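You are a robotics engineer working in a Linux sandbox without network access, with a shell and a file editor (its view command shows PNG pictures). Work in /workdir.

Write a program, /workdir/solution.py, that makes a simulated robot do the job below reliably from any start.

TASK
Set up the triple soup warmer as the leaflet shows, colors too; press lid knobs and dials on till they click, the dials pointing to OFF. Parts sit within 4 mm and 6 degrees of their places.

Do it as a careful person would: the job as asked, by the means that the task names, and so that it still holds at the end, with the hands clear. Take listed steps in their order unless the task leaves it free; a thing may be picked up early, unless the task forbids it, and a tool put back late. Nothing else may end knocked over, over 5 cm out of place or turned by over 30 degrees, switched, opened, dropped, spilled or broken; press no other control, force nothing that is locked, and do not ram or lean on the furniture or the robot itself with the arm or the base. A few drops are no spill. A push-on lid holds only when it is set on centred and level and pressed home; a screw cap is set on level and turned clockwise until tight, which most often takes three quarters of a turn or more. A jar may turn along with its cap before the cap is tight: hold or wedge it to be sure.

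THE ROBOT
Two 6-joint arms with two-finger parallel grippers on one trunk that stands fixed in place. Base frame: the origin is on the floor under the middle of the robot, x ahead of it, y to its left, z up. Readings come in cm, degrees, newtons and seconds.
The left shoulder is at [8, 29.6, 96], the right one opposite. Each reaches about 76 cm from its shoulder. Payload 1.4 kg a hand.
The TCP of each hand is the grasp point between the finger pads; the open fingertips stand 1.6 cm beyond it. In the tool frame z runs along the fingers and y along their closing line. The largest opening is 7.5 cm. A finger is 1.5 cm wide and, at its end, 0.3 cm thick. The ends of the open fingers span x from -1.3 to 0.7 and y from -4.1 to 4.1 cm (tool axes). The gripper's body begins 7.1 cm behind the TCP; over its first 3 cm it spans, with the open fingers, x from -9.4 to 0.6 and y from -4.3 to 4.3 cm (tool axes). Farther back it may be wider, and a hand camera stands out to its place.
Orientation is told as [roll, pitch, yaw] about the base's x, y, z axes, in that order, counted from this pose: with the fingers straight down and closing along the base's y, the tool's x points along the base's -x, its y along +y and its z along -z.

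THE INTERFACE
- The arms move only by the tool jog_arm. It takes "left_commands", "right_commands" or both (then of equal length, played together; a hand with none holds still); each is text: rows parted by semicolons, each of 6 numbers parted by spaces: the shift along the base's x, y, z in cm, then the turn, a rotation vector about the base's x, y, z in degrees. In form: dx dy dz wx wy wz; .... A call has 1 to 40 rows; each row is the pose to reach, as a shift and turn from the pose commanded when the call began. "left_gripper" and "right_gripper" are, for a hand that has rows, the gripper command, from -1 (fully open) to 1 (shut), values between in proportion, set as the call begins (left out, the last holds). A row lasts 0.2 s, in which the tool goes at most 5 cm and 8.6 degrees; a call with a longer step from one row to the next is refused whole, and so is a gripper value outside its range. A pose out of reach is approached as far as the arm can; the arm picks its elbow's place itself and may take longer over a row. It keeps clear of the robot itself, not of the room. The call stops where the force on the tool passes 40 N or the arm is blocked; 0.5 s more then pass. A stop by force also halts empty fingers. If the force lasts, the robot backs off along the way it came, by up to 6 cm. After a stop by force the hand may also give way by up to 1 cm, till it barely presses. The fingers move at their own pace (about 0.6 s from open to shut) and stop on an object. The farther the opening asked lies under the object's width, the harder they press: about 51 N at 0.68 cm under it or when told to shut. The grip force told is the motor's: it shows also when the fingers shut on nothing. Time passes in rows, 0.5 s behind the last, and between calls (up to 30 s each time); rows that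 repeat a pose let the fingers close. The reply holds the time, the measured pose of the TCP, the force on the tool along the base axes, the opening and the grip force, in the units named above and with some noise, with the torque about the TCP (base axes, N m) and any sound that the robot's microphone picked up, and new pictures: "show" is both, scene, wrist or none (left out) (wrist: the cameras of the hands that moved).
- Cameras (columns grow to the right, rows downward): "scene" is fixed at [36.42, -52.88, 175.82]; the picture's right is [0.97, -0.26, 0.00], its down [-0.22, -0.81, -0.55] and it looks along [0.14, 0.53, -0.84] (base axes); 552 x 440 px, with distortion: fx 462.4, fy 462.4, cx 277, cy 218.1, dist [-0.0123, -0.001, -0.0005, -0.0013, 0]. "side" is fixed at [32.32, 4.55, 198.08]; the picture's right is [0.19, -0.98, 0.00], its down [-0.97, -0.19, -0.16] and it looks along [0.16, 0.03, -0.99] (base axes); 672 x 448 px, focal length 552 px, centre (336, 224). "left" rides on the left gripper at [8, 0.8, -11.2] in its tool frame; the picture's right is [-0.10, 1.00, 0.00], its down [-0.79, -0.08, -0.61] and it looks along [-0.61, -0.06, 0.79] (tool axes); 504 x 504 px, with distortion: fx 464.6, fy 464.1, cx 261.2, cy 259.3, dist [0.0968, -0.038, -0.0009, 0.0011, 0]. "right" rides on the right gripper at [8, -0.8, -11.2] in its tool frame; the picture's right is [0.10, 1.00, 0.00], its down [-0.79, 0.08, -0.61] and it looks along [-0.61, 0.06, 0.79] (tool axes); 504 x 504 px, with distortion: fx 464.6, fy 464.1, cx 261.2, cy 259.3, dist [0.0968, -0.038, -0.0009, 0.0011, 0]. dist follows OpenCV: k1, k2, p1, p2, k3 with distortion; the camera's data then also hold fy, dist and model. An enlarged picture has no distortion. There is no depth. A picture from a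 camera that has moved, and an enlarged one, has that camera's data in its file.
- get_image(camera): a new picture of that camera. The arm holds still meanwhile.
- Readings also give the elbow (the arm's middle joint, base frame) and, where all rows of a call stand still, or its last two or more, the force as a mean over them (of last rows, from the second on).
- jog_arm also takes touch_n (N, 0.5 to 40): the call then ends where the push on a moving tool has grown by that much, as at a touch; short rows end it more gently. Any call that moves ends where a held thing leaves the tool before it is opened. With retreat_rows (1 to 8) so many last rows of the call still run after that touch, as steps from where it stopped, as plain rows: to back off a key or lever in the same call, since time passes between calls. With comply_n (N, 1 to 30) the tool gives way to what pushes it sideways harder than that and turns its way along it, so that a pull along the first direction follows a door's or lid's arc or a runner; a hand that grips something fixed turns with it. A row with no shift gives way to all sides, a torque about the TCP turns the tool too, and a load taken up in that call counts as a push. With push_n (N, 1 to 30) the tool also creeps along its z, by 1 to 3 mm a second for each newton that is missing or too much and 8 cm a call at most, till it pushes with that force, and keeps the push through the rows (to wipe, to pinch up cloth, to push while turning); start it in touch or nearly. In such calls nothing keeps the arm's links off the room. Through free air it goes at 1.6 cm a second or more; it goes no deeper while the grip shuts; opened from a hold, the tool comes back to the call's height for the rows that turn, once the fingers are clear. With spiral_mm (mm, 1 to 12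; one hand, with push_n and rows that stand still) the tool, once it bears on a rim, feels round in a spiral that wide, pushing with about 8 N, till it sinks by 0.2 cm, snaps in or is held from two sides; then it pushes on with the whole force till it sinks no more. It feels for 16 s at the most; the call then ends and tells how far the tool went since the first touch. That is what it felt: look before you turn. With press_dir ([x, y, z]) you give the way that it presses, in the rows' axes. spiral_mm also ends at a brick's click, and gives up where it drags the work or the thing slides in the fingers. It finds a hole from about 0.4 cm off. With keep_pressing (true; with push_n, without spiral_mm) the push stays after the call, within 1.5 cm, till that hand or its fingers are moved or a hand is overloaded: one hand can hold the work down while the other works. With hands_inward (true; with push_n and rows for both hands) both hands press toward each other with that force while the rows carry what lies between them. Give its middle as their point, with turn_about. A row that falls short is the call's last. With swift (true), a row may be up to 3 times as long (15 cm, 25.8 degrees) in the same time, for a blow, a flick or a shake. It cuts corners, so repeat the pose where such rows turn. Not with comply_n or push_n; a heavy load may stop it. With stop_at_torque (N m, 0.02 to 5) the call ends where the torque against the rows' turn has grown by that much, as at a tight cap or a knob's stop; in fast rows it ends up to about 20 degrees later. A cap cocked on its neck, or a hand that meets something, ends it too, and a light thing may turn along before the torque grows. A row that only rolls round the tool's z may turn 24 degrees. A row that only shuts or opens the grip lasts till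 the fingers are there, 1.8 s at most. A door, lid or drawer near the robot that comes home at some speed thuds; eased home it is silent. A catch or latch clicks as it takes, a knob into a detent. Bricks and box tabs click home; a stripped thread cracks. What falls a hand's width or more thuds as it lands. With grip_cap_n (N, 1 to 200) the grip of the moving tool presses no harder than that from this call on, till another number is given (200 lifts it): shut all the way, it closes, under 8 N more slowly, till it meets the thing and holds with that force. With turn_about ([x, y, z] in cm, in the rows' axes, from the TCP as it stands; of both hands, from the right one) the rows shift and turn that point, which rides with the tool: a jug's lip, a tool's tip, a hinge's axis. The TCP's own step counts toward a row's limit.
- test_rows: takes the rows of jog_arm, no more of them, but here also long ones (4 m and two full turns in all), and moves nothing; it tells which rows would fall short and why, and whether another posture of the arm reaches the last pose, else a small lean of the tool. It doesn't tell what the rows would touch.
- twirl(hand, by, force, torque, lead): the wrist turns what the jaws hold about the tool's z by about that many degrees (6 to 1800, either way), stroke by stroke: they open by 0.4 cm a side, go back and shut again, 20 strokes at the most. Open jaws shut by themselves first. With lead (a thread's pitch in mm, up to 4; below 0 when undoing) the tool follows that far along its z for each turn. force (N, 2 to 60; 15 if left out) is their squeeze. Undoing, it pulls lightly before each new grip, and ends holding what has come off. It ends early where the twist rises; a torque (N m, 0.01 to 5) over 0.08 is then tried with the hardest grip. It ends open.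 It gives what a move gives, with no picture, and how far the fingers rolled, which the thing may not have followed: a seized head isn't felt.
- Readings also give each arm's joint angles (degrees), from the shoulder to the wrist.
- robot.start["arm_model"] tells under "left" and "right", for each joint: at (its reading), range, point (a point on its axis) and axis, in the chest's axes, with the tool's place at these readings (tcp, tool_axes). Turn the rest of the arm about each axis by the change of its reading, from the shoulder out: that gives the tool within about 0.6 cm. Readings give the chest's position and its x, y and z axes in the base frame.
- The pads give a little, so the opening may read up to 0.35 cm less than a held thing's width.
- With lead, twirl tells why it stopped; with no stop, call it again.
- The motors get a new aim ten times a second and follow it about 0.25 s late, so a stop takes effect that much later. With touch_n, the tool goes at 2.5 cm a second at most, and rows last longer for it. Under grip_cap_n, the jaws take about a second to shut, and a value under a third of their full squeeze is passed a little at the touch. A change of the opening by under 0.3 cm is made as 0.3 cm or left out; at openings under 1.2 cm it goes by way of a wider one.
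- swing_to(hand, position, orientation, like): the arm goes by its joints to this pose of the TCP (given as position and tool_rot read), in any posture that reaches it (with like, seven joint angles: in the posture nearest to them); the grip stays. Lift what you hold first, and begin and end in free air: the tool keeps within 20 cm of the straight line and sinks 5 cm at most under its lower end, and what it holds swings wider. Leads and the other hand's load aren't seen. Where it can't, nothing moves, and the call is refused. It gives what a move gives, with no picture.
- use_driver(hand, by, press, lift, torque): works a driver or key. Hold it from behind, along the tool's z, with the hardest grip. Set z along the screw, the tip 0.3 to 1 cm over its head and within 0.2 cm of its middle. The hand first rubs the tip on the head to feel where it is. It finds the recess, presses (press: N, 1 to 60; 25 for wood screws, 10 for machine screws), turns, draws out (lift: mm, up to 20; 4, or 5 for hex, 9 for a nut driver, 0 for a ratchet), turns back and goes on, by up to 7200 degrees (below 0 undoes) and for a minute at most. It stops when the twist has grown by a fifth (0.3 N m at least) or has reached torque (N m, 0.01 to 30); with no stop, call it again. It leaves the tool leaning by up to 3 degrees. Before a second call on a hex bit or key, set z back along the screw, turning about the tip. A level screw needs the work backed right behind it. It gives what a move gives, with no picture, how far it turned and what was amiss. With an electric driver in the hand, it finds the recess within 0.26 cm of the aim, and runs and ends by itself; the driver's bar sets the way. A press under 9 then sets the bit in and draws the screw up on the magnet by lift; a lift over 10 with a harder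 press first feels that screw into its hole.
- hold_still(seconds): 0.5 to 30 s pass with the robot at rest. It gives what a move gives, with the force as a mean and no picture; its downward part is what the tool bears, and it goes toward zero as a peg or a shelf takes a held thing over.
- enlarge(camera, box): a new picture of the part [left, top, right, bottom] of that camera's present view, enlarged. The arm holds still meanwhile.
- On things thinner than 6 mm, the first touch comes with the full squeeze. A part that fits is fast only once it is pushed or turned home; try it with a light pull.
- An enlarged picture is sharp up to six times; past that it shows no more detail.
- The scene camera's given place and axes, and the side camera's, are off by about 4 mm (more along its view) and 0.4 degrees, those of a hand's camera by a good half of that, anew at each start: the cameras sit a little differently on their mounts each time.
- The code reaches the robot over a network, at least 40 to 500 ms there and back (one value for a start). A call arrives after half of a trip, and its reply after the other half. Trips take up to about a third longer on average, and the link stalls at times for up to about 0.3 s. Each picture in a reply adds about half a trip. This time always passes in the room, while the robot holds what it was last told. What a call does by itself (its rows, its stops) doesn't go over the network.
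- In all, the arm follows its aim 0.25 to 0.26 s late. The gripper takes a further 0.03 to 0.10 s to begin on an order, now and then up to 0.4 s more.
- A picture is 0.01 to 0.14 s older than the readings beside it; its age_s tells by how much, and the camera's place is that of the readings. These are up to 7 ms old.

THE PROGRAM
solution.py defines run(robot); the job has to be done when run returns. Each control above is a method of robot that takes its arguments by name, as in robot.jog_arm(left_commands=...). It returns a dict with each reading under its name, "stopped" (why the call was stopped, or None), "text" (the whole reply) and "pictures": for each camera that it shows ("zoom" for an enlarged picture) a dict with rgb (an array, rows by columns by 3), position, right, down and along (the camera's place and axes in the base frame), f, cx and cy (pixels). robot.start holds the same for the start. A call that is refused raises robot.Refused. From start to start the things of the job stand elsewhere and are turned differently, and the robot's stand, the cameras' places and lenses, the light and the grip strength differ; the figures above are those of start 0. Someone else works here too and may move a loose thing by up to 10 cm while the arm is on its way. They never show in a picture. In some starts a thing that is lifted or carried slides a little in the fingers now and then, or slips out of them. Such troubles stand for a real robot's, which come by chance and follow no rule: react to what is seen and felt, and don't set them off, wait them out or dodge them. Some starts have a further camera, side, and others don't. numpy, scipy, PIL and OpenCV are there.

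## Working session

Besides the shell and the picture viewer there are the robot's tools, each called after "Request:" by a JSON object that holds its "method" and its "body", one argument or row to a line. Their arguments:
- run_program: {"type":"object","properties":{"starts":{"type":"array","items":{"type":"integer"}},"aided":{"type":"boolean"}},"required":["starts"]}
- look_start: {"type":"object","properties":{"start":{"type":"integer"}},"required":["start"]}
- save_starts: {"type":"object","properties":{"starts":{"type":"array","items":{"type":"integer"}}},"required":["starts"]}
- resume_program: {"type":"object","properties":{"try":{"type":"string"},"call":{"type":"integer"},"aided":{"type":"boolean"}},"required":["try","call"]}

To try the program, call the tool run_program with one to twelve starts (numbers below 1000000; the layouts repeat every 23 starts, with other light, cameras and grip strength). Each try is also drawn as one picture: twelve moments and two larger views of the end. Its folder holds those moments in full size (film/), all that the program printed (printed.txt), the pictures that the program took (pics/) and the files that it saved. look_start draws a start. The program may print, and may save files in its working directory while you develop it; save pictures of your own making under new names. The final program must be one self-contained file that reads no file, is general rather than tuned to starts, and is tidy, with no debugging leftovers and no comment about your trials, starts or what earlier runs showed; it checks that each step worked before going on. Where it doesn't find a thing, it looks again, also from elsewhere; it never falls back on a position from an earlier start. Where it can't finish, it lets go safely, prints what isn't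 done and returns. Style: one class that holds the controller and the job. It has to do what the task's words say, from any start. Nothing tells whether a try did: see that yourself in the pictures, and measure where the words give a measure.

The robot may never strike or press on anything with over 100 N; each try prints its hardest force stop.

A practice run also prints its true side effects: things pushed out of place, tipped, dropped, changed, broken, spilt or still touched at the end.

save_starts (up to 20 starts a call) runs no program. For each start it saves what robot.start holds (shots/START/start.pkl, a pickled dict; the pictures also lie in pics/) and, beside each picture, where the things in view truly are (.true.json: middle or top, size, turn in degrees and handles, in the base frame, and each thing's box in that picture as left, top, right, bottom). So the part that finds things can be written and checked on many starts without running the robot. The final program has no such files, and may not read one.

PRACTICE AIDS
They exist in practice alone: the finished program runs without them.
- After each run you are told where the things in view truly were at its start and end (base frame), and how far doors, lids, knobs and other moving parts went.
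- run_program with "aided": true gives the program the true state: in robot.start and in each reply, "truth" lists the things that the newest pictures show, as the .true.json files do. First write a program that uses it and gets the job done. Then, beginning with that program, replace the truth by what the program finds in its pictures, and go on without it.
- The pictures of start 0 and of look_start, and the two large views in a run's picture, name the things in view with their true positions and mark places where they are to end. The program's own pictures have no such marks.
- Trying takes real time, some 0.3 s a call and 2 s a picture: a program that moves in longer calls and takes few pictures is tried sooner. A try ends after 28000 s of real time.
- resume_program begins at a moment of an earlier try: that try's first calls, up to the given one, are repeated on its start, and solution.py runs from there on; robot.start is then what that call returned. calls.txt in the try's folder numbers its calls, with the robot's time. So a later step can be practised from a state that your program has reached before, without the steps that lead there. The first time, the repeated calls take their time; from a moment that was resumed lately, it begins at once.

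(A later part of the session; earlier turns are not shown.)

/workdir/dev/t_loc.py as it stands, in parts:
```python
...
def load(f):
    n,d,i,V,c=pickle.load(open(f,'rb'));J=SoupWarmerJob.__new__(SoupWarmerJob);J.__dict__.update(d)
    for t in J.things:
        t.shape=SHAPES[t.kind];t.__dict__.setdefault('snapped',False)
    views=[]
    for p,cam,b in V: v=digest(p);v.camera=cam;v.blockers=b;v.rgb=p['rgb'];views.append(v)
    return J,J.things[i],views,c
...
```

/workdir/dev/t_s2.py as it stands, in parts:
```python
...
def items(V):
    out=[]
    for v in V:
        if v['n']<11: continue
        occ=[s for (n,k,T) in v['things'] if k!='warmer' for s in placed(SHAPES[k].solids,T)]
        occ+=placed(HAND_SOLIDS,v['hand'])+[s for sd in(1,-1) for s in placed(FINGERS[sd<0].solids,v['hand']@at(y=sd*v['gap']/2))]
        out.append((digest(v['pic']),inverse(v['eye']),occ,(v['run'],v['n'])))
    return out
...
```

Request:
{"method": "run_program", "body": {
  "starts": [130,131,132,133,134,135,136,137,138,139,140,141]
}}

```text
start 130: the program ran to its end; ended at 1168 s after 581 calls; force stops 0; side effects: none; picture: runs/034_start130/film.png
truly, at the start (base frame, cm): warmer base middle [64.3, 18.0, 77.6], turned -90.0 degrees; small cream crock middle [63.8, 50.0, 78.4], turned -89.0 degrees; small crock lid middle [63.7, -13.2, 76.8], turned -90.0 degrees; lid rest middle [46.4, 36.5, 78.9], turned -91.0 degrees; potato soup marker middle [45.8, 1.5, 76.7], turned -91.0 degrees; small red crock middle [49.2, 63.4, 78.4], turned -89.0 degrees; small crock lid middle [49.3, -26.8, 76.8], turned -90.0 degrees; lid rest middle [46.3, 29.5, 78.9], turned -91.0 degrees; chili soup marker middle [46.0, 15.5, 76.7], turned -91.0 degrees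; small green crock middle [63.6, 63.6, 78.4], turned -89.0 degrees; small crock lid middle [63.7, -26.8, 76.8], turned -90.0 degrees; lid rest middle [46.2, 22.5, 78.9], turned -91.0 degrees; pea soup marker middle [45.9, 8.5, 76.7], turned -91.0 degrees; steel spoon cup middle [49.4, 49.8, 78.8], turned -89.0 degrees; black lid knob middle [52.0, -9.0, 76.0], turned -90.0 degrees; white heat dial middle [46.0, -9.0, 75.7], turned -65.0 degrees
truly, at the end (base frame, cm): warmer base middle [64.3, 18.0, 77.6], turned -90.0 degrees; small cream crock middle [64.7, 31.5, 79.2], turned -115.0 degrees; small crock lid middle [64.8, 31.5, 84.1], turned -34.0 degrees; lid rest middle [71.8, 31.4, 83.1], turned -90.0 degrees; potato soup marker middle [55.2, 34.7, 79.5], turned -90.0 degrees; small red crock middle [64.7, 18.1, 79.2], turned -132.0 degrees; small crock lid middle [64.7, 18.0, 84.1], turned -53.0 degrees; lid rest middle [71.8, 4.5, 83.1], turned -90.0 degrees; chili soup marker middle [55.1, 21.1, 79.5], turned -90.0 degrees; small green crock middle [64.6, 4.3, 79.2], turned -135.0 degrees; small crock lid middle [64.7, 4.3, 84.1], turned -70.0 degrees; lid rest middle [71.7, 17.9, 83.1], turned -90.0 degrees; pea soup marker middle [55.1, 7.7, 79.5], turned -90.0 degrees; steel spoon cup middle [73.7, 11.3, 80.5], turned -93.0 degrees; black lid knob middle [64.8, 31.5, 86.2], turned -67.0 degrees; white heat dial middle [55.2, 14.6, 78.5], turned -90.0 degrees
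the cup slipped out of the fingers
the lid slipped out of the fingers
the knob isn't where it was
The warmer is set up.

start 131: the program ran to its end; ended at 1419 s after 617 calls; force stops 0; side effects: none; picture: runs/034_start131/film.png
truly, at the start (base frame, cm): warmer base middle [64.4, 18.3, 77.6], turned -87.0 degrees; small cream crock middle [67.4, 52.5, 78.4], turned -91.0 degrees; small crock lid middle [64.8, -13.0, 76.8], turned -90.0 degrees; lid rest middle [46.1, 34.2, 78.9], turned -91.0 degrees; potato soup marker middle [45.6, -0.8, 76.7], turned -91.0 degrees; small red crock middle [53.3, 66.4, 78.4], turned -91.0 degrees; small crock lid middle [50.3, -26.5, 76.8], turned -90.0 degrees; lid rest middle [46.0, 27.2, 78.9], turned -91.0 degrees; chili soup marker middle [45.8, 13.2, 76.7], turned -91.0 degrees; small green crock middle [67.7, 66.1, 78.4], turned -91.0 degrees; small crock lid middle [64.7, -26.6, 76.8], turned -90.0 degrees; lid rest middle [45.9, 20.2, 78.9], turned -91.0 degrees; pea soup marker middle [45.7, 6.2, 76.7], turned -91.0 degrees; steel spoon cup middle [53.0, 52.8, 78.8], turned -91.0 degrees; black lid knob middle [53.1, -8.7, 76.0], turned -90.0 degrees; white heat dial middle [47.1, -8.6, 75.7], turned -65.0 degrees
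truly, at the end (base frame, cm): warmer base middle [64.3, 18.3, 77.6], turned -87.0 degrees; small cream crock middle [63.9, 31.8, 79.2], turned -108.0 degrees; small crock lid middle [64.5, 18.4, 84.1], turned -45.0 degrees; lid rest middle [71.2, 32.1, 83.1], turned -87.0 degrees; potato soup marker middle [54.4, 34.5, 79.5], turned -87.0 degrees; small red crock middle [64.5, 18.4, 79.2], turned -148.0 degrees; small crock lid middle [64.0, 31.8, 84.1], turned -46.0 degrees; lid rest middle [72.4, 5.1, 83.1], turned -87.0 degrees; chili soup marker middle [55.0, 21.1, 79.5], turned -88.0 degrees; small green crock middle [65.3, 4.6, 79.2], turned -131.0 degrees; small crock lid middle [65.3, 4.7, 84.1], turned -87.0 degrees; lid rest middle [71.8, 18.6, 83.1], turned -87.0 degrees; pea soup marker middle [55.6, 7.5, 79.5], turned -87.0 degrees; steel spoon cup middle [74.0, 12.0, 80.5], turned -127.0 degrees; black lid knob middle [64.0, 31.8, 86.2], turned -46.0 degrees; white heat dial middle [55.4, 14.5, 78.5], turned -87.0 degrees
the cream crock slipped out of the fingers
the green crock slipped out of the fingers
the lid isn't where it was
The warmer is set up.

start 132: the program ran to its end; ended at 1020 s after 476 calls; force stops 0; side effects: none; picture: runs/034_start132/film.png
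truly, at the start (base frame, cm): warmer base middle [64.3, 18.0, 77.6], turned -90.0 degrees; small cream crock middle [64.3, 54.1, 78.4], turned -89.0 degrees; small crock lid middle [63.7, -13.2, 76.8], turned -90.0 degrees; lid rest middle [44.1, 37.8, 78.9], turned -88.0 degrees; potato soup marker middle [45.4, 2.8, 76.7], turned -88.0 degrees; small red crock middle [49.6, 67.4, 78.4], turned -89.0 degrees; small crock lid middle [49.3, -26.8, 76.8], turned -90.0 degrees; lid rest middle [44.4, 30.8, 78.9], turned -88.0 degrees; chili soup marker middle [44.9, 16.8, 76.7], turned -88.0 degrees; small green crock middle [64.0, 67.7, 78.4], turned -89.0 degrees; small crock lid middle [63.7, -26.8, 76.8], turned -90.0 degrees; lid rest middle [44.6, 23.8, 78.9], turned -88.0 degrees; pea soup marker middle [45.1, 9.8, 76.7], turned -88.0 degrees; steel spoon cup middle [49.9, 53.8, 78.8], turned -89.0 degrees; black lid knob middle [52.0, -9.0, 76.0], turned -90.0 degrees; white heat dial middle [46.0, -9.0, 75.7], turned -65.0 degrees
truly, at the end (base frame, cm): warmer base middle [64.3, 18.0, 77.6], turned -90.0 degrees; small cream crock middle [64.8, 31.5, 79.2], turned -115.0 degrees; small crock lid middle [64.5, 18.0, 84.1], turned -43.0 degrees; lid rest middle [71.7, 31.4, 83.1], turned -90.0 degrees; potato soup marker middle [55.1, 34.6, 79.5], turned -90.0 degrees; small red crock middle [64.4, 18.0, 79.2], turned -142.0 degrees; small crock lid middle [64.7, 31.5, 84.1], turned -44.0 degrees; lid rest middle [71.7, 4.5, 83.1], turned -90.0 degrees; chili soup marker middle [55.1, 21.1, 79.5], turned -90.0 degrees; small green crock middle [64.8, 4.4, 79.2], turned -145.0 degrees; small crock lid middle [64.7, 4.4, 84.1], turned -90.0 degrees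; lid rest middle [71.7, 17.9, 83.1], turned -90.0 degrees; pea soup marker middle [55.1, 7.7, 79.5], turned -90.0 degrees; steel spoon cup middle [73.8, 11.2, 80.5], turned -122.0 degrees; black lid knob middle [64.7, 31.5, 86.2], turned -50.0 degrees; white heat dial middle [55.2, 28.1, 78.5], turned -89.0 degrees
The warmer is set up.

start 133: the program ran to its end; ended at 1007 s after 537 calls; force stops 0; side effects: none; picture: runs/034_start133/film.png
truly, at the start (base frame, cm): warmer base middle [64.3, 18.0, 77.6], turned -90.0 degrees; small cream crock middle [62.8, 53.0, 78.4], turned -90.0 degrees; small crock lid middle [63.7, -13.2, 76.8], turned -90.0 degrees; lid rest middle [46.0, 34.9, 78.9], turned -90.0 degrees; potato soup marker middle [45.9, -0.1, 76.7], turned -90.0 degrees; small red crock middle [48.4, 66.6, 78.4], turned -90.0 degrees; small crock lid middle [49.3, -26.8, 76.8], turned -90.0 degrees; lid rest middle [46.0, 27.9, 78.9], turned -90.0 degrees; chili soup marker middle [45.9, 13.9, 76.7], turned -90.0 degrees; small green crock middle [62.8, 66.6, 78.4], turned -90.0 degrees; small crock lid middle [63.7, -26.8, 76.8], turned -90.0 degrees; lid rest middle [46.0, 20.9, 78.9], turned -90.0 degrees; pea soup marker middle [45.9, 6.9, 76.7], turned -90.0 degrees; steel spoon cup middle [48.4, 53.0, 78.8], turned -90.0 degrees; black lid knob middle [52.0, -9.0, 76.0], turned -90.0 degrees; white heat dial middle [46.0, -9.0, 75.7], turned -65.0 degrees
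truly, at the end (base frame, cm): warmer base middle [64.3, 18.0, 77.6], turned -90.0 degrees; small cream crock middle [64.5, 31.6, 79.2], turned -116.0 degrees; small crock lid middle [64.5, 17.9, 84.1], turned -49.0 degrees; lid rest middle [71.8, 31.5, 83.1], turned -90.0 degrees; potato soup marker middle [55.1, 34.7, 79.5], turned -90.0 degrees; small red crock middle [64.5, 17.9, 79.2], turned -143.0 degrees; small crock lid middle [64.7, 31.5, 84.1], turned -27.0 degrees; lid rest middle [71.7, 4.5, 83.1], turned -90.0 degrees; chili soup marker middle [55.1, 21.2, 79.5], turned -90.0 degrees; small green crock middle [64.6, 4.5, 79.2], turned -133.0 degrees; small crock lid middle [64.6, 4.4, 84.1], turned -82.0 degrees; lid rest middle [71.8, 18.0, 83.1], turned -90.0 degrees; pea soup marker middle [55.0, 7.8, 79.5], turned -90.0 degrees; steel spoon cup middle [73.6, 11.3, 80.5], turned -122.0 degrees; black lid knob middle [64.7, 31.5, 86.2], turned -53.0 degrees; white heat dial middle [55.2, 14.6, 78.5], turned -89.0 degrees
the knob isn't where it was
The warmer is set up.

start 134: the program ran to its end; ended at 929 s after 483 calls; force stops 0; side effects: none; picture: runs/034_start134/film.png
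truly, at the start (base frame, cm): warmer base middle [64.3, 18.0, 77.6], turned -90.0 degrees; small cream crock middle [63.2, 52.6, 78.4], turned -92.0 degrees; small crock lid middle [64.0, -13.7, 76.8], turned -94.0 degrees; lid rest middle [45.0, 35.7, 78.9], turned -90.0 degrees; potato soup marker middle [45.2, 0.7, 76.7], turned -90.0 degrees; small red crock middle [49.4, 66.8, 78.4], turned -92.0 degrees; small crock lid middle [48.6, -26.2, 76.8], turned -94.0 degrees; lid rest middle [45.0, 28.7, 78.9], turned -90.0 degrees; chili soup marker middle [45.1, 14.7, 76.7], turned -90.0 degrees; small green crock middle [63.8, 66.2, 78.4], turned -92.0 degrees; small crock lid middle [63.0, -27.3, 76.8], turned -94.0 degrees; lid rest middle [45.1, 21.7, 78.9], turned -90.0 degrees; pea soup marker middle [45.2, 7.7, 76.7], turned -90.0 degrees; steel spoon cup middle [48.8, 53.2, 78.8], turned -92.0 degrees; black lid knob middle [52.7, -8.7, 76.0], turned -94.0 degrees; white heat dial middle [46.7, -8.2, 75.7], turned -69.0 degrees
truly, at the end (base frame, cm): warmer base middle [64.3, 18.0, 77.6], turned -90.0 degrees; small cream crock middle [64.6, 31.4, 79.2], turned -124.0 degrees; small crock lid middle [64.5, 18.0, 84.1], turned -43.0 degrees; lid rest middle [71.8, 31.5, 83.1], turned -90.0 degrees; potato soup marker middle [55.1, 34.7, 79.5], turned -90.0 degrees; small red crock middle [64.4, 18.1, 79.2], turned -144.0 degrees; small crock lid middle [64.8, 31.3, 84.1], turned -49.0 degrees; lid rest middle [71.8, 4.5, 83.1], turned -90.0 degrees; chili soup marker middle [55.1, 21.2, 79.5], turned -91.0 degrees; small green crock middle [64.7, 4.4, 79.2], turned -133.0 degrees; small crock lid middle [64.7, 4.3, 84.1], turned -80.0 degrees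; lid rest middle [71.8, 18.0, 83.1], turned -90.0 degrees; pea soup marker middle [55.1, 7.7, 79.5], turned -90.0 degrees; steel spoon cup middle [73.6, 11.2, 80.5], turned -136.0 degrees; black lid knob middle [64.8, 31.3, 86.2], turned -46.0 degrees; white heat dial middle [55.2, 28.1, 78.5], turned -89.0 degrees
The warmer is set up.

start 135: the program ran to its end; ended at 1075 s after 521 calls; force stops 0; side effects: none; picture: runs/034_start135/film.png
truly, at the start (base frame, cm): warmer base middle [64.3, 18.3, 77.6], turned -93.0 degrees; small cream crock middle [62.9, 51.5, 78.4], turned -96.0 degrees; small crock lid middle [63.7, -13.2, 76.8], turned -90.0 degrees; lid rest middle [45.5, 33.9, 78.9], turned -90.0 degrees; potato soup marker middle [45.6, -1.1, 76.7], turned -90.0 degrees; small red crock middle [49.9, 66.5, 78.4], turned -96.0 degrees; small crock lid middle [49.3, -26.8, 76.8], turned -90.0 degrees; lid rest middle [45.5, 26.9, 78.9], turned -90.0 degrees; chili soup marker middle [45.5, 12.9, 76.7], turned -90.0 degrees; small green crock middle [64.3, 65.0, 78.4], turned -96.0 degrees; small crock lid middle [63.7, -26.8, 76.8], turned -90.0 degrees; lid rest middle [45.5, 19.9, 78.9], turned -90.0 degrees; pea soup marker middle [45.5, 5.9, 76.7], turned -90.0 degrees; steel spoon cup middle [48.6, 52.9, 78.8], turned -96.0 degrees; black lid knob middle [52.0, -9.0, 76.0], turned -90.0 degrees; white heat dial middle [46.0, -9.0, 75.7], turned -65.0 degrees
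truly, at the end (base frame, cm): warmer base middle [64.3, 18.3, 77.6], turned -93.0 degrees; small cream crock middle [65.2, 31.8, 79.2], turned -117.0 degrees; small crock lid middle [64.7, 18.3, 84.1], turned -54.0 degrees; lid rest middle [72.4, 31.4, 83.1], turned -92.0 degrees; potato soup marker middle [55.9, 35.4, 79.5], turned -94.0 degrees; small red crock middle [64.7, 18.3, 79.2], turned -149.0 degrees; small crock lid middle [65.2, 31.9, 84.1], turned -37.0 degrees; lid rest middle [71.1, 4.4, 83.1], turned -93.0 degrees; chili soup marker middle [55.3, 22.0, 79.5], turned -93.0 degrees; small green crock middle [63.9, 4.6, 79.2], turned -132.0 degrees; small crock lid middle [63.9, 4.7, 84.1], turned -75.0 degrees; lid rest middle [71.7, 17.9, 83.1], turned -93.0 degrees; pea soup marker middle [54.5, 8.4, 79.5], turned -93.0 degrees; steel spoon cup middle [73.3, 11.1, 80.5], turned -125.0 degrees; black lid knob middle [65.2, 31.9, 86.2], turned -47.0 degrees; white heat dial middle [55.7, 28.8, 78.5], turned -92.0 degrees
the knob isn't where it was
The warmer is set up.

start 136: the program ran to its end; ended at 963 s after 482 calls; force stops 0; side effects: none; picture: runs/034_start136/film.png
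truly, at the start (base frame, cm): warmer base middle [64.2, 16.9, 77.6], turned -90.0 degrees; small cream crock middle [68.7, 53.2, 78.4], turned -77.0 degrees; small crock lid middle [63.7, -13.2, 76.8], turned -90.0 degrees; lid rest middle [44.4, 35.4, 78.9], turned -88.0 degrees; potato soup marker middle [45.7, 0.4, 76.7], turned -88.0 degrees; small red crock middle [51.6, 63.2, 78.4], turned -77.0 degrees; small crock lid middle [49.3, -26.8, 76.8], turned -90.0 degrees; lid rest middle [44.6, 28.4, 78.9], turned -88.0 degrees; chili soup marker middle [45.2, 14.4, 76.7], turned -88.0 degrees; small green crock middle [65.7, 66.5, 78.4], turned -77.0 degrees; small crock lid middle [63.7, -26.8, 76.8], turned -90.0 degrees; lid rest middle [44.9, 21.4, 78.9], turned -88.0 degrees; pea soup marker middle [45.4, 7.4, 76.7], turned -88.0 degrees; steel spoon cup middle [54.7, 50.0, 78.8], turned -77.0 degrees; black lid knob middle [52.0, -9.0, 76.0], turned -90.0 degrees; white heat dial middle [46.0, -9.0, 75.7], turned -65.0 degrees
truly, at the end (base frame, cm): warmer base middle [64.2, 16.9, 77.6], turned -90.0 degrees; small cream crock middle [64.5, 30.2, 79.2], turned -94.0 degrees; small crock lid middle [64.5, 30.3, 84.1], turned -32.0 degrees; lid rest middle [71.6, 16.9, 83.1], turned -89.0 degrees; potato soup marker middle [55.0, 33.6, 79.5], turned -90.0 degrees; small red crock middle [64.3, 16.8, 79.2], turned -125.0 degrees; small crock lid middle [64.4, 16.9, 84.1], turned -55.0 degrees; lid rest middle [71.6, 30.3, 83.1], turned -90.0 degrees; chili soup marker middle [55.0, 20.1, 79.5], turned -90.0 degrees; small green crock middle [64.5, 3.2, 79.2], turned -125.0 degrees; small crock lid middle [64.5, 3.3, 84.1], turned -82.0 degrees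; lid rest middle [71.7, 3.3, 83.1], turned -90.0 degrees; pea soup marker middle [54.9, 6.6, 79.5], turned -90.0 degrees; steel spoon cup middle [73.4, 10.1, 80.5], turned -106.0 degrees; black lid knob middle [64.5, 30.3, 86.2], turned -33.0 degrees; white heat dial middle [55.0, 27.0, 78.5], turned -89.0 degrees
The warmer is set up.

start 137: the program ran to its end; ended at 914 s after 512 calls; force stops 0; side effects: none; picture: runs/034_start137/film.png
truly, at the start (base frame, cm): warmer base middle [64.7, 17.3, 77.6], turned -90.0 degrees; small cream crock middle [64.9, 50.9, 78.4], turned -83.0 degrees; small crock lid middle [64.9, -13.3, 76.8], turned -91.0 degrees; lid rest middle [45.3, 36.2, 78.9], turned -88.0 degrees; potato soup marker middle [46.3, 1.2, 76.7], turned -88.0 degrees; small red crock middle [49.0, 62.8, 78.4], turned -83.0 degrees; small crock lid middle [50.4, -26.7, 76.8], turned -91.0 degrees; lid rest middle [45.5, 29.2, 78.9], turned -88.0 degrees; chili soup marker middle [45.9, 15.2, 76.7], turned -88.0 degrees; small green crock middle [63.4, 64.5, 78.4], turned -83.0 degrees; small crock lid middle [64.8, -26.9, 76.8], turned -91.0 degrees; lid rest middle [45.7, 22.2, 78.9], turned -88.0 degrees; pea soup marker middle [46.1, 8.2, 76.7], turned -88.0 degrees; steel spoon cup middle [50.6, 49.3, 78.8], turned -83.0 degrees; black lid knob middle [53.3, -8.9, 76.0], turned -91.0 degrees; white heat dial middle [47.3, -8.9, 75.7], turned -66.0 degrees
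truly, at the end (base frame, cm): warmer base middle [64.7, 17.3, 77.6], turned -90.0 degrees; small cream crock middle [64.8, 30.9, 79.2], turned -107.0 degrees; small crock lid middle [64.9, 17.5, 84.1], turned -46.0 degrees; lid rest middle [72.1, 30.9, 83.1], turned -89.0 degrees; potato soup marker middle [55.4, 33.9, 79.5], turned -90.0 degrees; small red crock middle [64.9, 17.5, 79.2], turned -128.0 degrees; small crock lid middle [64.8, 30.7, 84.1], turned -42.0 degrees; lid rest middle [72.3, 3.9, 83.1], turned -89.0 degrees; chili soup marker middle [55.5, 20.5, 79.5], turned -89.0 degrees; small green crock middle [64.9, 3.9, 79.2], turned -134.0 degrees; small crock lid middle [64.9, 3.8, 84.1], turned -89.0 degrees; lid rest middle [72.2, 17.3, 83.1], turned -89.0 degrees; pea soup marker middle [55.6, 7.0, 79.5], turned -89.0 degrees; steel spoon cup middle [74.1, 10.6, 80.5], turned -114.0 degrees; black lid knob middle [64.8, 30.7, 86.2], turned -49.0 degrees; white heat dial middle [55.6, 27.3, 78.5], turned -89.0 degrees
the dial isn't where it was
The warmer is set up.

start 138: the program ran to its end; ended at 933 s after 495 calls; force stops 0; side effects: none; picture: runs/034_start138/film.png
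truly, at the start (base frame, cm): warmer base middle [64.3, 18.0, 77.6], turned -90.0 degrees; small cream crock middle [63.9, 49.6, 78.4], turned -88.0 degrees; small crock lid middle [63.7, -13.2, 76.8], turned -90.0 degrees; lid rest middle [46.1, 35.9, 78.9], turned -88.0 degrees; potato soup marker middle [47.0, 0.9, 76.7], turned -88.0 degrees; small red crock middle [49.1, 62.8, 78.4], turned -88.0 degrees; small crock lid middle [49.3, -26.8, 76.8], turned -90.0 degrees; lid rest middle [46.3, 28.9, 78.9], turned -88.0 degrees; chili soup marker middle [46.6, 14.9, 76.7], turned -88.0 degrees; small green crock middle [63.5, 63.2, 78.4], turned -88.0 degrees; small crock lid middle [63.7, -26.8, 76.8], turned -90.0 degrees; lid rest middle [46.5, 21.9, 78.9], turned -88.0 degrees; pea soup marker middle [46.8, 7.9, 76.7], turned -88.0 degrees; steel spoon cup middle [49.5, 49.3, 78.8], turned -88.0 degrees; black lid knob middle [52.0, -9.0, 76.0], turned -90.0 degrees; white heat dial middle [46.0, -9.0, 75.7], turned -65.0 degrees
truly, at the end (base frame, cm): warmer base middle [64.3, 18.0, 77.6], turned -90.0 degrees; small cream crock middle [64.4, 31.5, 79.2], turned -116.0 degrees; small crock lid middle [64.4, 31.5, 84.1], turned -44.0 degrees; lid rest middle [71.7, 31.5, 83.1], turned -90.0 degrees; potato soup marker middle [55.1, 34.7, 79.5], turned -90.0 degrees; small red crock middle [64.7, 18.1, 79.2], turned -133.0 degrees; small crock lid middle [64.7, 18.1, 84.1], turned -59.0 degrees; lid rest middle [71.7, 4.5, 83.1], turned -90.0 degrees; chili soup marker middle [55.1, 21.2, 79.5], turned -90.0 degrees; small green crock middle [64.5, 4.3, 79.2], turned -127.0 degrees; small crock lid middle [64.5, 4.4, 84.1], turned -76.0 degrees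; lid rest middle [71.8, 18.0, 83.1], turned -90.0 degrees; pea soup marker middle [55.1, 7.7, 79.5], turned -90.0 degrees; steel spoon cup middle [73.6, 11.3, 80.5], turned -122.0 degrees; black lid knob middle [64.4, 31.5, 86.2], turned -42.0 degrees; white heat dial middle [55.2, 14.6, 78.5], turned -89.0 degrees
The warmer is set up.

start 139: the program ran to its end; ended at 910 s after 481 calls; force stops 0; side effects: none; picture: runs/034_start139/film.png
truly, at the start (base frame, cm): warmer base middle [64.3, 18.0, 77.6], turned -90.0 degrees; small cream crock middle [64.7, 48.3, 78.4], turned -90.0 degrees; small crock lid middle [63.7, -13.2, 76.8], turned -90.0 degrees; lid rest middle [44.3, 35.9, 78.9], turned -87.0 degrees; potato soup marker middle [46.1, 0.9, 76.7], turned -87.0 degrees; small red crock middle [50.3, 61.9, 78.4], turned -90.0 degrees; small crock lid middle [49.3, -26.8, 76.8], turned -90.0 degrees; lid rest middle [44.7, 28.9, 78.9], turned -87.0 degrees; chili soup marker middle [45.4, 14.9, 76.7], turned -87.0 degrees; small green crock middle [64.7, 61.9, 78.4], turned -90.0 degrees; small crock lid middle [63.7, -26.8, 76.8], turned -90.0 degrees; lid rest middle [45.0, 21.9, 78.9], turned -87.0 degrees; pea soup marker middle [45.7, 7.9, 76.7], turned -87.0 degrees; steel spoon cup middle [50.3, 48.3, 78.8], turned -90.0 degrees; black lid knob middle [52.0, -9.0, 76.0], turned -90.0 degrees; white heat dial middle [46.0, -9.0, 75.7], turned -65.0 degrees
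truly, at the end (base frame, cm): warmer base middle [64.3, 18.0, 77.6], turned -90.0 degrees; small cream crock middle [64.8, 31.7, 79.2], turned -116.0 degrees; small crock lid middle [64.7, 31.5, 84.1], turned -30.0 degrees; lid rest middle [71.7, 31.5, 83.1], turned -90.0 degrees; potato soup marker middle [55.1, 34.6, 79.5], turned -90.0 degrees; small red crock middle [64.6, 18.1, 79.2], turned -131.0 degrees; small crock lid middle [64.7, 18.1, 84.1], turned -60.0 degrees; lid rest middle [71.7, 4.5, 83.1], turned -90.0 degrees; chili soup marker middle [55.1, 21.2, 79.5], turned -90.0 degrees; small green crock middle [64.7, 4.3, 79.2], turned -126.0 degrees; small crock lid middle [64.6, 4.3, 84.1], turned -83.0 degrees; lid rest middle [71.7, 18.0, 83.1], turned -89.0 degrees; pea soup marker middle [55.1, 7.7, 79.5], turned -90.0 degrees; steel spoon cup middle [73.6, 11.2, 80.5], turned -122.0 degrees; black lid knob middle [64.7, 31.5, 86.2], turned -49.0 degrees; white heat dial middle [55.2, 28.1, 78.5], turned -89.0 degrees
The warmer is set up.

start 140: the program ran to its end; ended at 1089 s after 507 calls; force stops 0; side effects: none; picture: runs/034_start140/film.png
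truly, at the start (base frame, cm): warmer base middle [64.4, 18.4, 77.6], turned -89.0 degrees; small cream crock middle [65.5, 49.3, 78.4], turned -88.0 degrees; small crock lid middle [64.7, -12.9, 76.8], turned -90.0 degrees; lid rest middle [46.5, 36.4, 78.9], turned -91.0 degrees; potato soup marker middle [45.9, 1.4, 76.7], turned -91.0 degrees; small red crock middle [50.7, 62.5, 78.4], turned -88.0 degrees; small crock lid middle [50.3, -26.5, 76.8], turned -90.0 degrees; lid rest middle [46.4, 29.4, 78.9], turned -91.0 degrees; chili soup marker middle [46.2, 15.4, 76.7], turned -91.0 degrees; small green crock middle [65.1, 62.9, 78.4], turned -88.0 degrees; small crock lid middle [64.7, -26.5, 76.8], turned -90.0 degrees; lid rest middle [46.3, 22.4, 78.9], turned -91.0 degrees; pea soup marker middle [46.1, 8.4, 76.7], turned -91.0 degrees; steel spoon cup middle [51.1, 48.9, 78.8], turned -88.0 degrees; black lid knob middle [53.0, -8.7, 76.0], turned -90.0 degrees; white heat dial middle [47.0, -8.7, 75.7], turned -65.0 degrees
truly, at the end (base frame, cm): warmer base middle [64.4, 18.4, 77.6], turned -89.0 degrees; small cream crock middle [64.5, 32.0, 79.2], turned -109.0 degrees; small crock lid middle [64.7, 18.4, 84.1], turned -43.0 degrees; lid rest middle [71.6, 32.0, 83.1], turned -89.0 degrees; potato soup marker middle [54.9, 34.9, 79.5], turned -89.0 degrees; small red crock middle [64.7, 18.5, 79.2], turned -130.0 degrees; small crock lid middle [64.6, 32.0, 84.1], turned -27.0 degrees; lid rest middle [72.1, 5.1, 83.1], turned -89.0 degrees; chili soup marker middle [55.1, 21.4, 79.5], turned -89.0 degrees; small green crock middle [64.7, 5.0, 79.2], turned -129.0 degrees; small crock lid middle [64.8, 5.0, 84.1], turned -90.0 degrees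; lid rest middle [71.8, 18.6, 83.1], turned -89.0 degrees; pea soup marker middle [55.3, 8.0, 79.5], turned -89.0 degrees; steel spoon cup middle [73.8, 11.8, 80.5], turned -121.0 degrees; black lid knob middle [64.6, 32.0, 86.2], turned -50.0 degrees; white heat dial middle [55.4, 14.8, 78.5], turned -88.0 degrees
The warmer is set up.

start 141: the program ran to its end; ended at 905 s after 484 calls; force stops 0; side effects: none; picture: runs/034_start141/film.png
truly, at the start (base frame, cm): warmer base middle [64.5, 19.4, 77.6], turned -90.0 degrees; small cream crock middle [63.7, 50.6, 78.4], turned -100.0 degrees; small crock lid middle [63.7, -13.2, 76.8], turned -90.0 degrees; lid rest middle [47.1, 35.2, 78.9], turned -94.0 degrees; potato soup marker middle [44.8, 0.3, 76.7], turned -94.0 degrees; small red crock middle [52.0, 66.5, 78.4], turned -100.0 degrees; small crock lid middle [49.3, -26.8, 76.8], turned -90.0 degrees; lid rest middle [46.7, 28.2, 78.9], turned -94.0 degrees; chili soup marker middle [45.7, 14.3, 76.7], turned -94.0 degrees; small green crock middle [66.1, 64.0, 78.4], turned -100.0 degrees; small crock lid middle [63.7, -26.8, 76.8], turned -90.0 degrees; lid rest middle [46.2, 21.3, 78.9], turned -94.0 degrees; pea soup marker middle [45.3, 7.3, 76.7], turned -94.0 degrees; steel spoon cup middle [49.6, 53.1, 78.8], turned -100.0 degrees; black lid knob middle [52.0, -9.0, 76.0], turned -90.0 degrees; white heat dial middle [46.0, -9.0, 75.7], turned -65.0 degrees
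truly, at the end (base frame, cm): warmer base middle [64.5, 19.4, 77.6], turned -90.0 degrees; small cream crock middle [65.0, 33.0, 79.2], turned -122.0 degrees; small crock lid middle [64.9, 33.0, 84.1], turned -28.0 degrees; lid rest middle [72.0, 32.9, 83.1], turned -89.0 degrees; potato soup marker middle [55.3, 36.1, 79.5], turned -90.0 degrees; small red crock middle [64.9, 19.6, 79.2], turned -146.0 degrees; small crock lid middle [64.9, 19.5, 84.1], turned -61.0 degrees; lid rest middle [72.1, 6.0, 83.1], turned -89.0 degrees; chili soup marker middle [55.3, 22.7, 79.5], turned -89.0 degrees; small green crock middle [64.7, 5.9, 79.2], turned -147.0 degrees; small crock lid middle [64.7, 5.9, 84.1], turned -89.0 degrees; lid rest middle [72.0, 19.5, 83.1], turned -89.0 degrees; pea soup marker middle [55.3, 9.1, 79.5], turned -89.0 degrees; steel spoon cup middle [73.8, 12.8, 80.5], turned -132.0 degrees; black lid knob middle [64.9, 33.0, 86.2], turned -51.0 degrees; white heat dial middle [55.5, 16.0, 78.5], turned -89.0 degrees
The warmer is set up.
```

```bash
cd /workdir; ls runs/034_start130 runs/034_start130/film; cat dev/rep.sh; for s in 130 131; do cat runs/034_start$s/printed.txt; done; ls runs/034_start130/pics | tail -12
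```

```text
runs/034_start130:
calls.txt
film
film.png
pics
printed.txt
solution.py

runs/034_start130/film:
00_0s.png
01_48s.png
02_81s.png
03_133s.png
04_196s.png
05_275s.png
06_344s.png
07_497s.png
08_687s.png
09_918s.png
10_1026s.png
11_1168s.png
#!/bin/bash
# summary of a batch
for d in /workdir/runs/$1*; do echo "== $(basename $d) $(grep 'END real' $d/log.txt | cut -d' ' -f1-7) misses: $(awk '/PICK/{k=$4; if($5!~/^\[/)k=$5} /lower False/{printf "%s ",k}' $d/log.txt) worst: $(grep FINAL $d/log.txt | sort -k4 -n | tail -1 | cut -d' ' -f2-4)"
grep -v "  see \|steer\| t[0-9]* SEATED \|PICK\|CHECKP\|lower\|push\|grip [0-9]\|heard: snap\|TEXT.*blocked\|board\|FINAL\|END real\|^warmer\|is set up" $d/log.txt | cut -c1-150 | head -${2:-14}; done
the cup slipped out of the fingers
the lid slipped out of the fingers
the knob isn't where it was
The warmer is set up.
the cream crock slipped out of the fingers
the green crock slipped out of the fingers
the lid isn't where it was
The warmer is set up.
628_zoom.json
628_zoom.png
629_zoom.json
629_zoom.png
630_zoom.json
630_zoom.png
631_zoom.json
631_zoom.png
632_zoom.json
632_zoom.png
633_zoom.json
633_zoom.png
```

View /workdir/runs/034_start131/film.png

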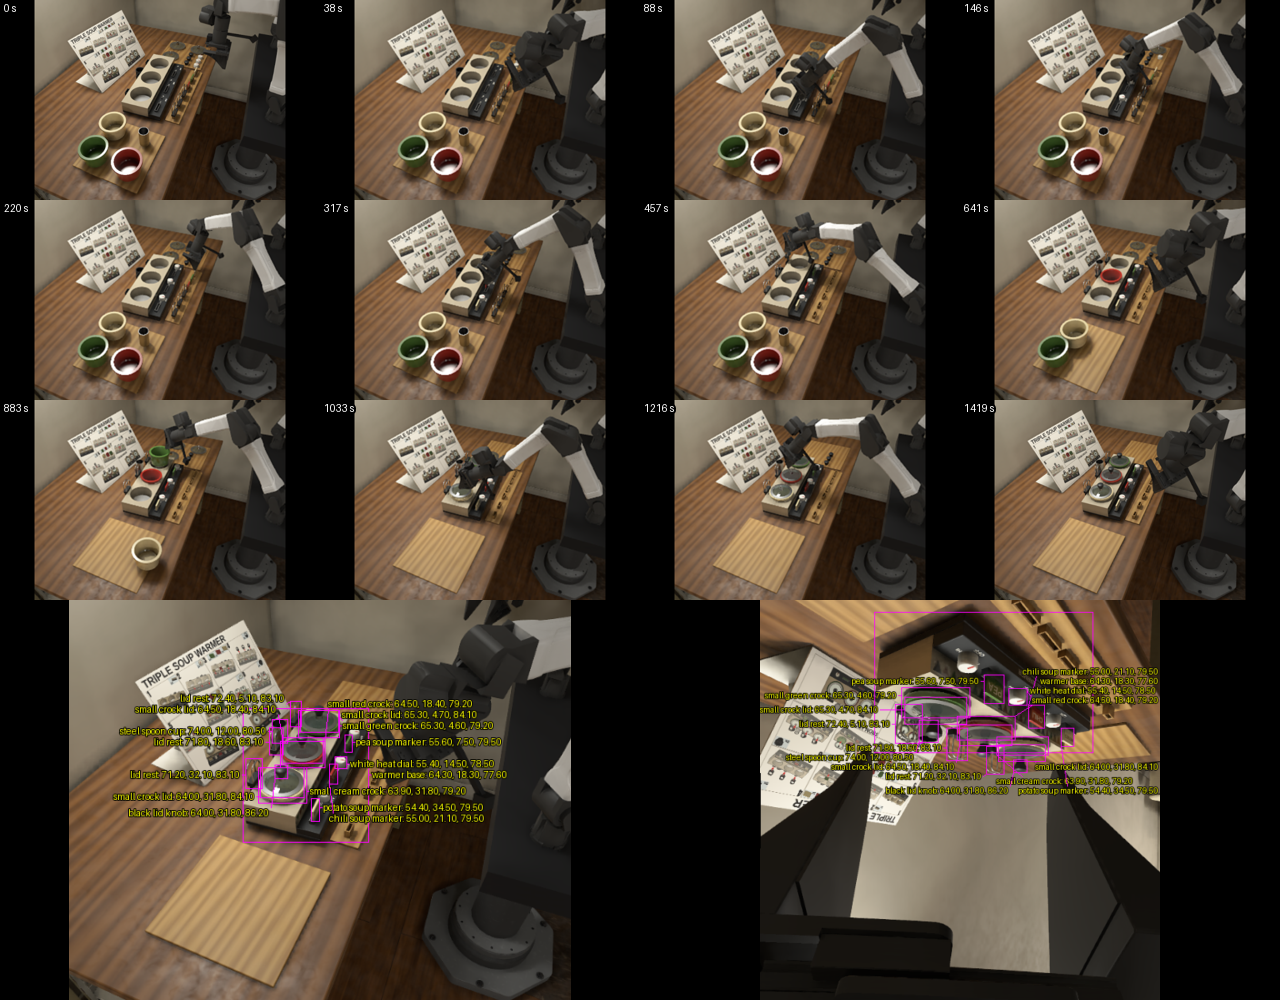

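```bash
cd /workdir; cat > dev/t_final.py <<'E'
import numpy as np
# warmer x y yaw; crock x3; lid x3; rest x3; marker x3; cup; knob; dial
T={130:"64.3 18.0 -90|64.7 31.5 64.7 18.1 64.6 4.3|64.8 31.5 64.7 18.0 64.7 4.3|71.8 31.4 71.8 4.5 71.7 17.9|55.2 34.7 55.1 21.1 55.1 7.7|73.7 11.3|64.8 31.5|55.2 14.6",
131:"64.3 18.3 -87|63.9 31.8 64.5 18.4 65.3 4.6|64.5 18.4 64.0 31.8 65.3 4.7|71.2 32.1 72.4 5.1 71.8 18.6|54.4 34.5 55.0 21.1 55.6 7.5|74.0 12.0|64.0 31.8|55.4 14.5",
132:"64.3 18.0 -90|64.8 31.5 64.4 18.0 64.8 4.4|64.5 18.0 64.7 31.5 64.7 4.4|71.7 31.4 71.7 4.5 71.7 17.9|55.1 34.6 55.1 21.1 55.1 7.7|73.8 11.2|64.7 31.5|55.2 28.1",
133:"64.3 18.0 -90|64.5 31.6 64.5 17.9 64.6 4.5|64.5 17.9 64.7 31.5 64.6 4.4|71.8 31.5 71.7 4.5 71.8 18.0|55.1 34.7 55.1 21.2 55.0 7.8|73.6 11.3|64.7 31.5|55.2 14.6",
134:"64.3 18.0 -90|64.6 31.4 64.4 18.1 64.7 4.4|64.5 18.0 64.8 31.3 64.7 4.3|71.8 31.5 71.8 4.5 71.8 18.0|55.1 34.7 55.1 21.2 55.1 7.7|73.6 11.2|64.8 31.3|55.2 28.1",
135:"64.3 18.3 -93|65.2 31.8 64.7 18.3 63.9 4.6|64.7 18.3 65.2 31.9 63.9 4.7|72.4 31.4 71.1 4.4 71.7 17.9|55.9 35.4 55.3 22.0 54.5 8.4|73.3 11.1|65.2 31.9|55.7 28.8",
136:"64.2 16.9 -90|64.5 30.2 64.3 16.8 64.5 3.2|64.5 30.3 64.4 16.9 64.5 3.3|71.6 16.9 71.6 30.3 71.7 3.3|55.0 33.6 55.0 20.1 54.9 6.6|73.4 10.1|64.5 30.3|55.0 27.0",
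137:"64.7 17.3 -89.6|64.8 30.9 64.9 17.5 64.9 3.9|64.9 17.5 64.8 30.7 64.9 3.8|72.1 30.9 72.3 3.9 72.2 17.3|55.4 33.9 55.5 20.5 55.6 7.0|74.1 10.6|64.8 30.7|55.6 27.3",
138:"64.3 18.0 -90|64.4 31.5 64.7 18.1 64.5 4.3|64.4 31.5 64.7 18.1 64.5 4.4|71.7 31.5 71.7 4.5 71.8 18.0|55.1 34.7 55.1 21.2 55.1 7.7|73.6 11.3|64.4 31.5|55.2 14.6",
139:"64.3 18.0 -90|64.8 31.7 64.6 18.1 64.7 4.3|64.7 31.5 64.7 18.1 64.6 4.3|71.7 31.5 71.7 4.5 71.7 18.0|55.1 34.6 55.1 21.2 55.1 7.7|73.6 11.2|64.7 31.5|55.2 28.1",
140:"64.4 18.4 -89|64.5 32.0 64.7 18.5 64.7 5.0|64.7 18.4 64.6 32.0 64.8 5.0|71.6 32.0 72.1 5.1 71.8 18.6|54.9 34.9 55.1 21.4 55.3 8.0|73.8 11.8|64.6 32.0|55.4 14.8",
141:"64.5 19.4 -89.6|65.0 33.0 64.9 19.6 64.7 5.9|64.9 33.0 64.9 19.5 64.7 5.9|72.0 32.9 72.1 6.0 72.0 19.5|55.3 36.1 55.3 22.7 55.3 9.1|73.8 12.8|64.9 33.0|55.5 16.0"}
B=np.array([13.5,0,-13.5]);S=[np.c_[0*B+x,B+y] for x,y in((0,0),(0,0),(7.17,0),(-9.5,3.2))]+[np.array([[9.03,-6.77]]),np.c_[0*B,B],np.c_[0*B-9.4,B-3.4]]
for k,s in T.items():
    p=[np.array(x.split(),float) for x in s.split('|')];a=np.radians(p[0][2]+90);R=np.array([[np.cos(a),-np.sin(a)],[np.sin(a),np.cos(a)]])
    print(k,*['%s %.2f'%(n,np.linalg.norm(((q.reshape(-1,2)-p[0][:2])@R-(.32,0))[:,None]-seat,axis=2).min(1).max()) for n,q,seat in zip('crock lid rest marker cup knob dial'.split(),p[1:],S)])
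E
python3 dev/t_final.py
python3 - <<'E'
import glob,cv2,json,numpy as np
for grp,name in((range(130,136),'a'),(range(136,142),'b')):
    rows=[]
    for s in grp:
        fs=sorted(glob.glob(f'/workdir/runs/034_start{s}/pics/*.png'))[-12:]
        J=[json.load(open(f[:-3]+'json')) if glob.glob(f[:-3]+'json') else None for f in fs]
        if s==130: print([(f[-12:],np.round(j['position'])) for f,j in zip(fs,J) if j])
        ims=[cv2.resize(cv2.imread(f),(300,270),interpolation=cv2.INTER_AREA) for f in fs]
        rows.append(np.hstack(ims))
    cv2.imwrite(f'/workdir/v/end_{name}.png',np.vstack(rows))
E
```

```text
130 crock 0.20 lid 0.22 rest 0.13 marker 0.10 cup 0.09 knob 0.18 dial 0.02
131 crock 0.24 lid 0.15 rest 0.15 marker 0.14 cup 0.03 knob 0.09 dial 0.07
132 crock 0.22 lid 0.13 rest 0.13 marker 0.10 cup 0.15 knob 0.08 dial 0.02
133 crock 0.16 lid 0.16 rest 0.09 marker 0.16 cup 0.09 knob 0.08 dial 0.02
134 crock 0.24 lid 0.27 rest 0.01 marker 0.02 cup 0.06 knob 0.27 dial 0.02
135 crock 0.20 lid 0.18 rest 0.09 marker 0.13 cup 0.05 knob 0.18 dial 0.09
136 crock 0.24 lid 0.12 rest 0.13 marker 0.12 cup 0.15 knob 0.10 dial 0.12
137 crock 0.24 lid 0.23 rest 0.05 marker 0.06 cup 0.01 knob 0.16 dial 0.06
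138 crock 0.23 lid 0.22 rest 0.09 marker 0.02 cup 0.09 knob 0.22 dial 0.02
139 crock 0.27 lid 0.20 rest 0.09 marker 0.10 cup 0.06 knob 0.08 dial 0.02
140 crock 0.27 lid 0.18 rest 0.11 marker 0.12 cup 0.07 knob 0.15 dial 0.05
141 crock 0.29 lid 0.21 rest 0.12 marker 0.16 cup 0.14 knob 0.20 dial 0.08
[('622_zoom.png', array([ 44., 100., 155.])), ('623_zoom.png', array([ 26.,  31., 195.])), ('624_zoom.png', array([ 23.,  49., 108.])), ('625_zoom.png', array([ 22., -40., 106.])), ('626_zoom.png', array([ 44., 100., 155.])), ('627_zoom.png', array([ 26.,  31., 195.])), ('628_zoom.png', array([ 23.,  49., 108.])), ('629_zoom.png', array([ 22., -40., 106.])), ('630_zoom.png', array([ 44., 100., 155.])), ('631_zoom.png', array([ 26.,  31., 195.])), ('632_zoom.png', array([ 23.,  49., 108.])), ('633_zoom.png', array([ 22., -40., 106.]))]
```

```bash
cd /workdir; python3 - <<'E'
import glob,cv2,json,numpy as np
for grp,name in((range(130,134),'a'),(range(134,138),'b'),(range(138,142),'c')):
    rows=[]
    for s in grp:
        fs=sorted(glob.glob(f'/workdir/runs/034_start{s}/pics/*.png'))[-12:]
        P=[np.array(json.load(open(f[:-3]+'json'))['position']) for f in fs]
        L=[f for f,p in zip(fs,P) if p[2]<120 and p[1]>0][-3:];R=[f for f,p in zip(fs,P) if p[2]<120 and p[1]<0][-3:]
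        ims=[cv2.rotate(cv2.resize(cv2.imread(f),(440,440),interpolation=cv2.INTER_AREA),cv2.ROTATE_180) for f in (L[0],L[1],R[1],R[2])]
        row=(255*(np.hstack(ims)/255.)**.75).astype(np.uint8);cv2.putText(row,str(s),(5,25),0,.9,(0,255,255),2);rows.append(row)
    cv2.imwrite(f'/workdir/v/end_{name}.png',np.vstack(rows))
E
```

```text
(no output)
```

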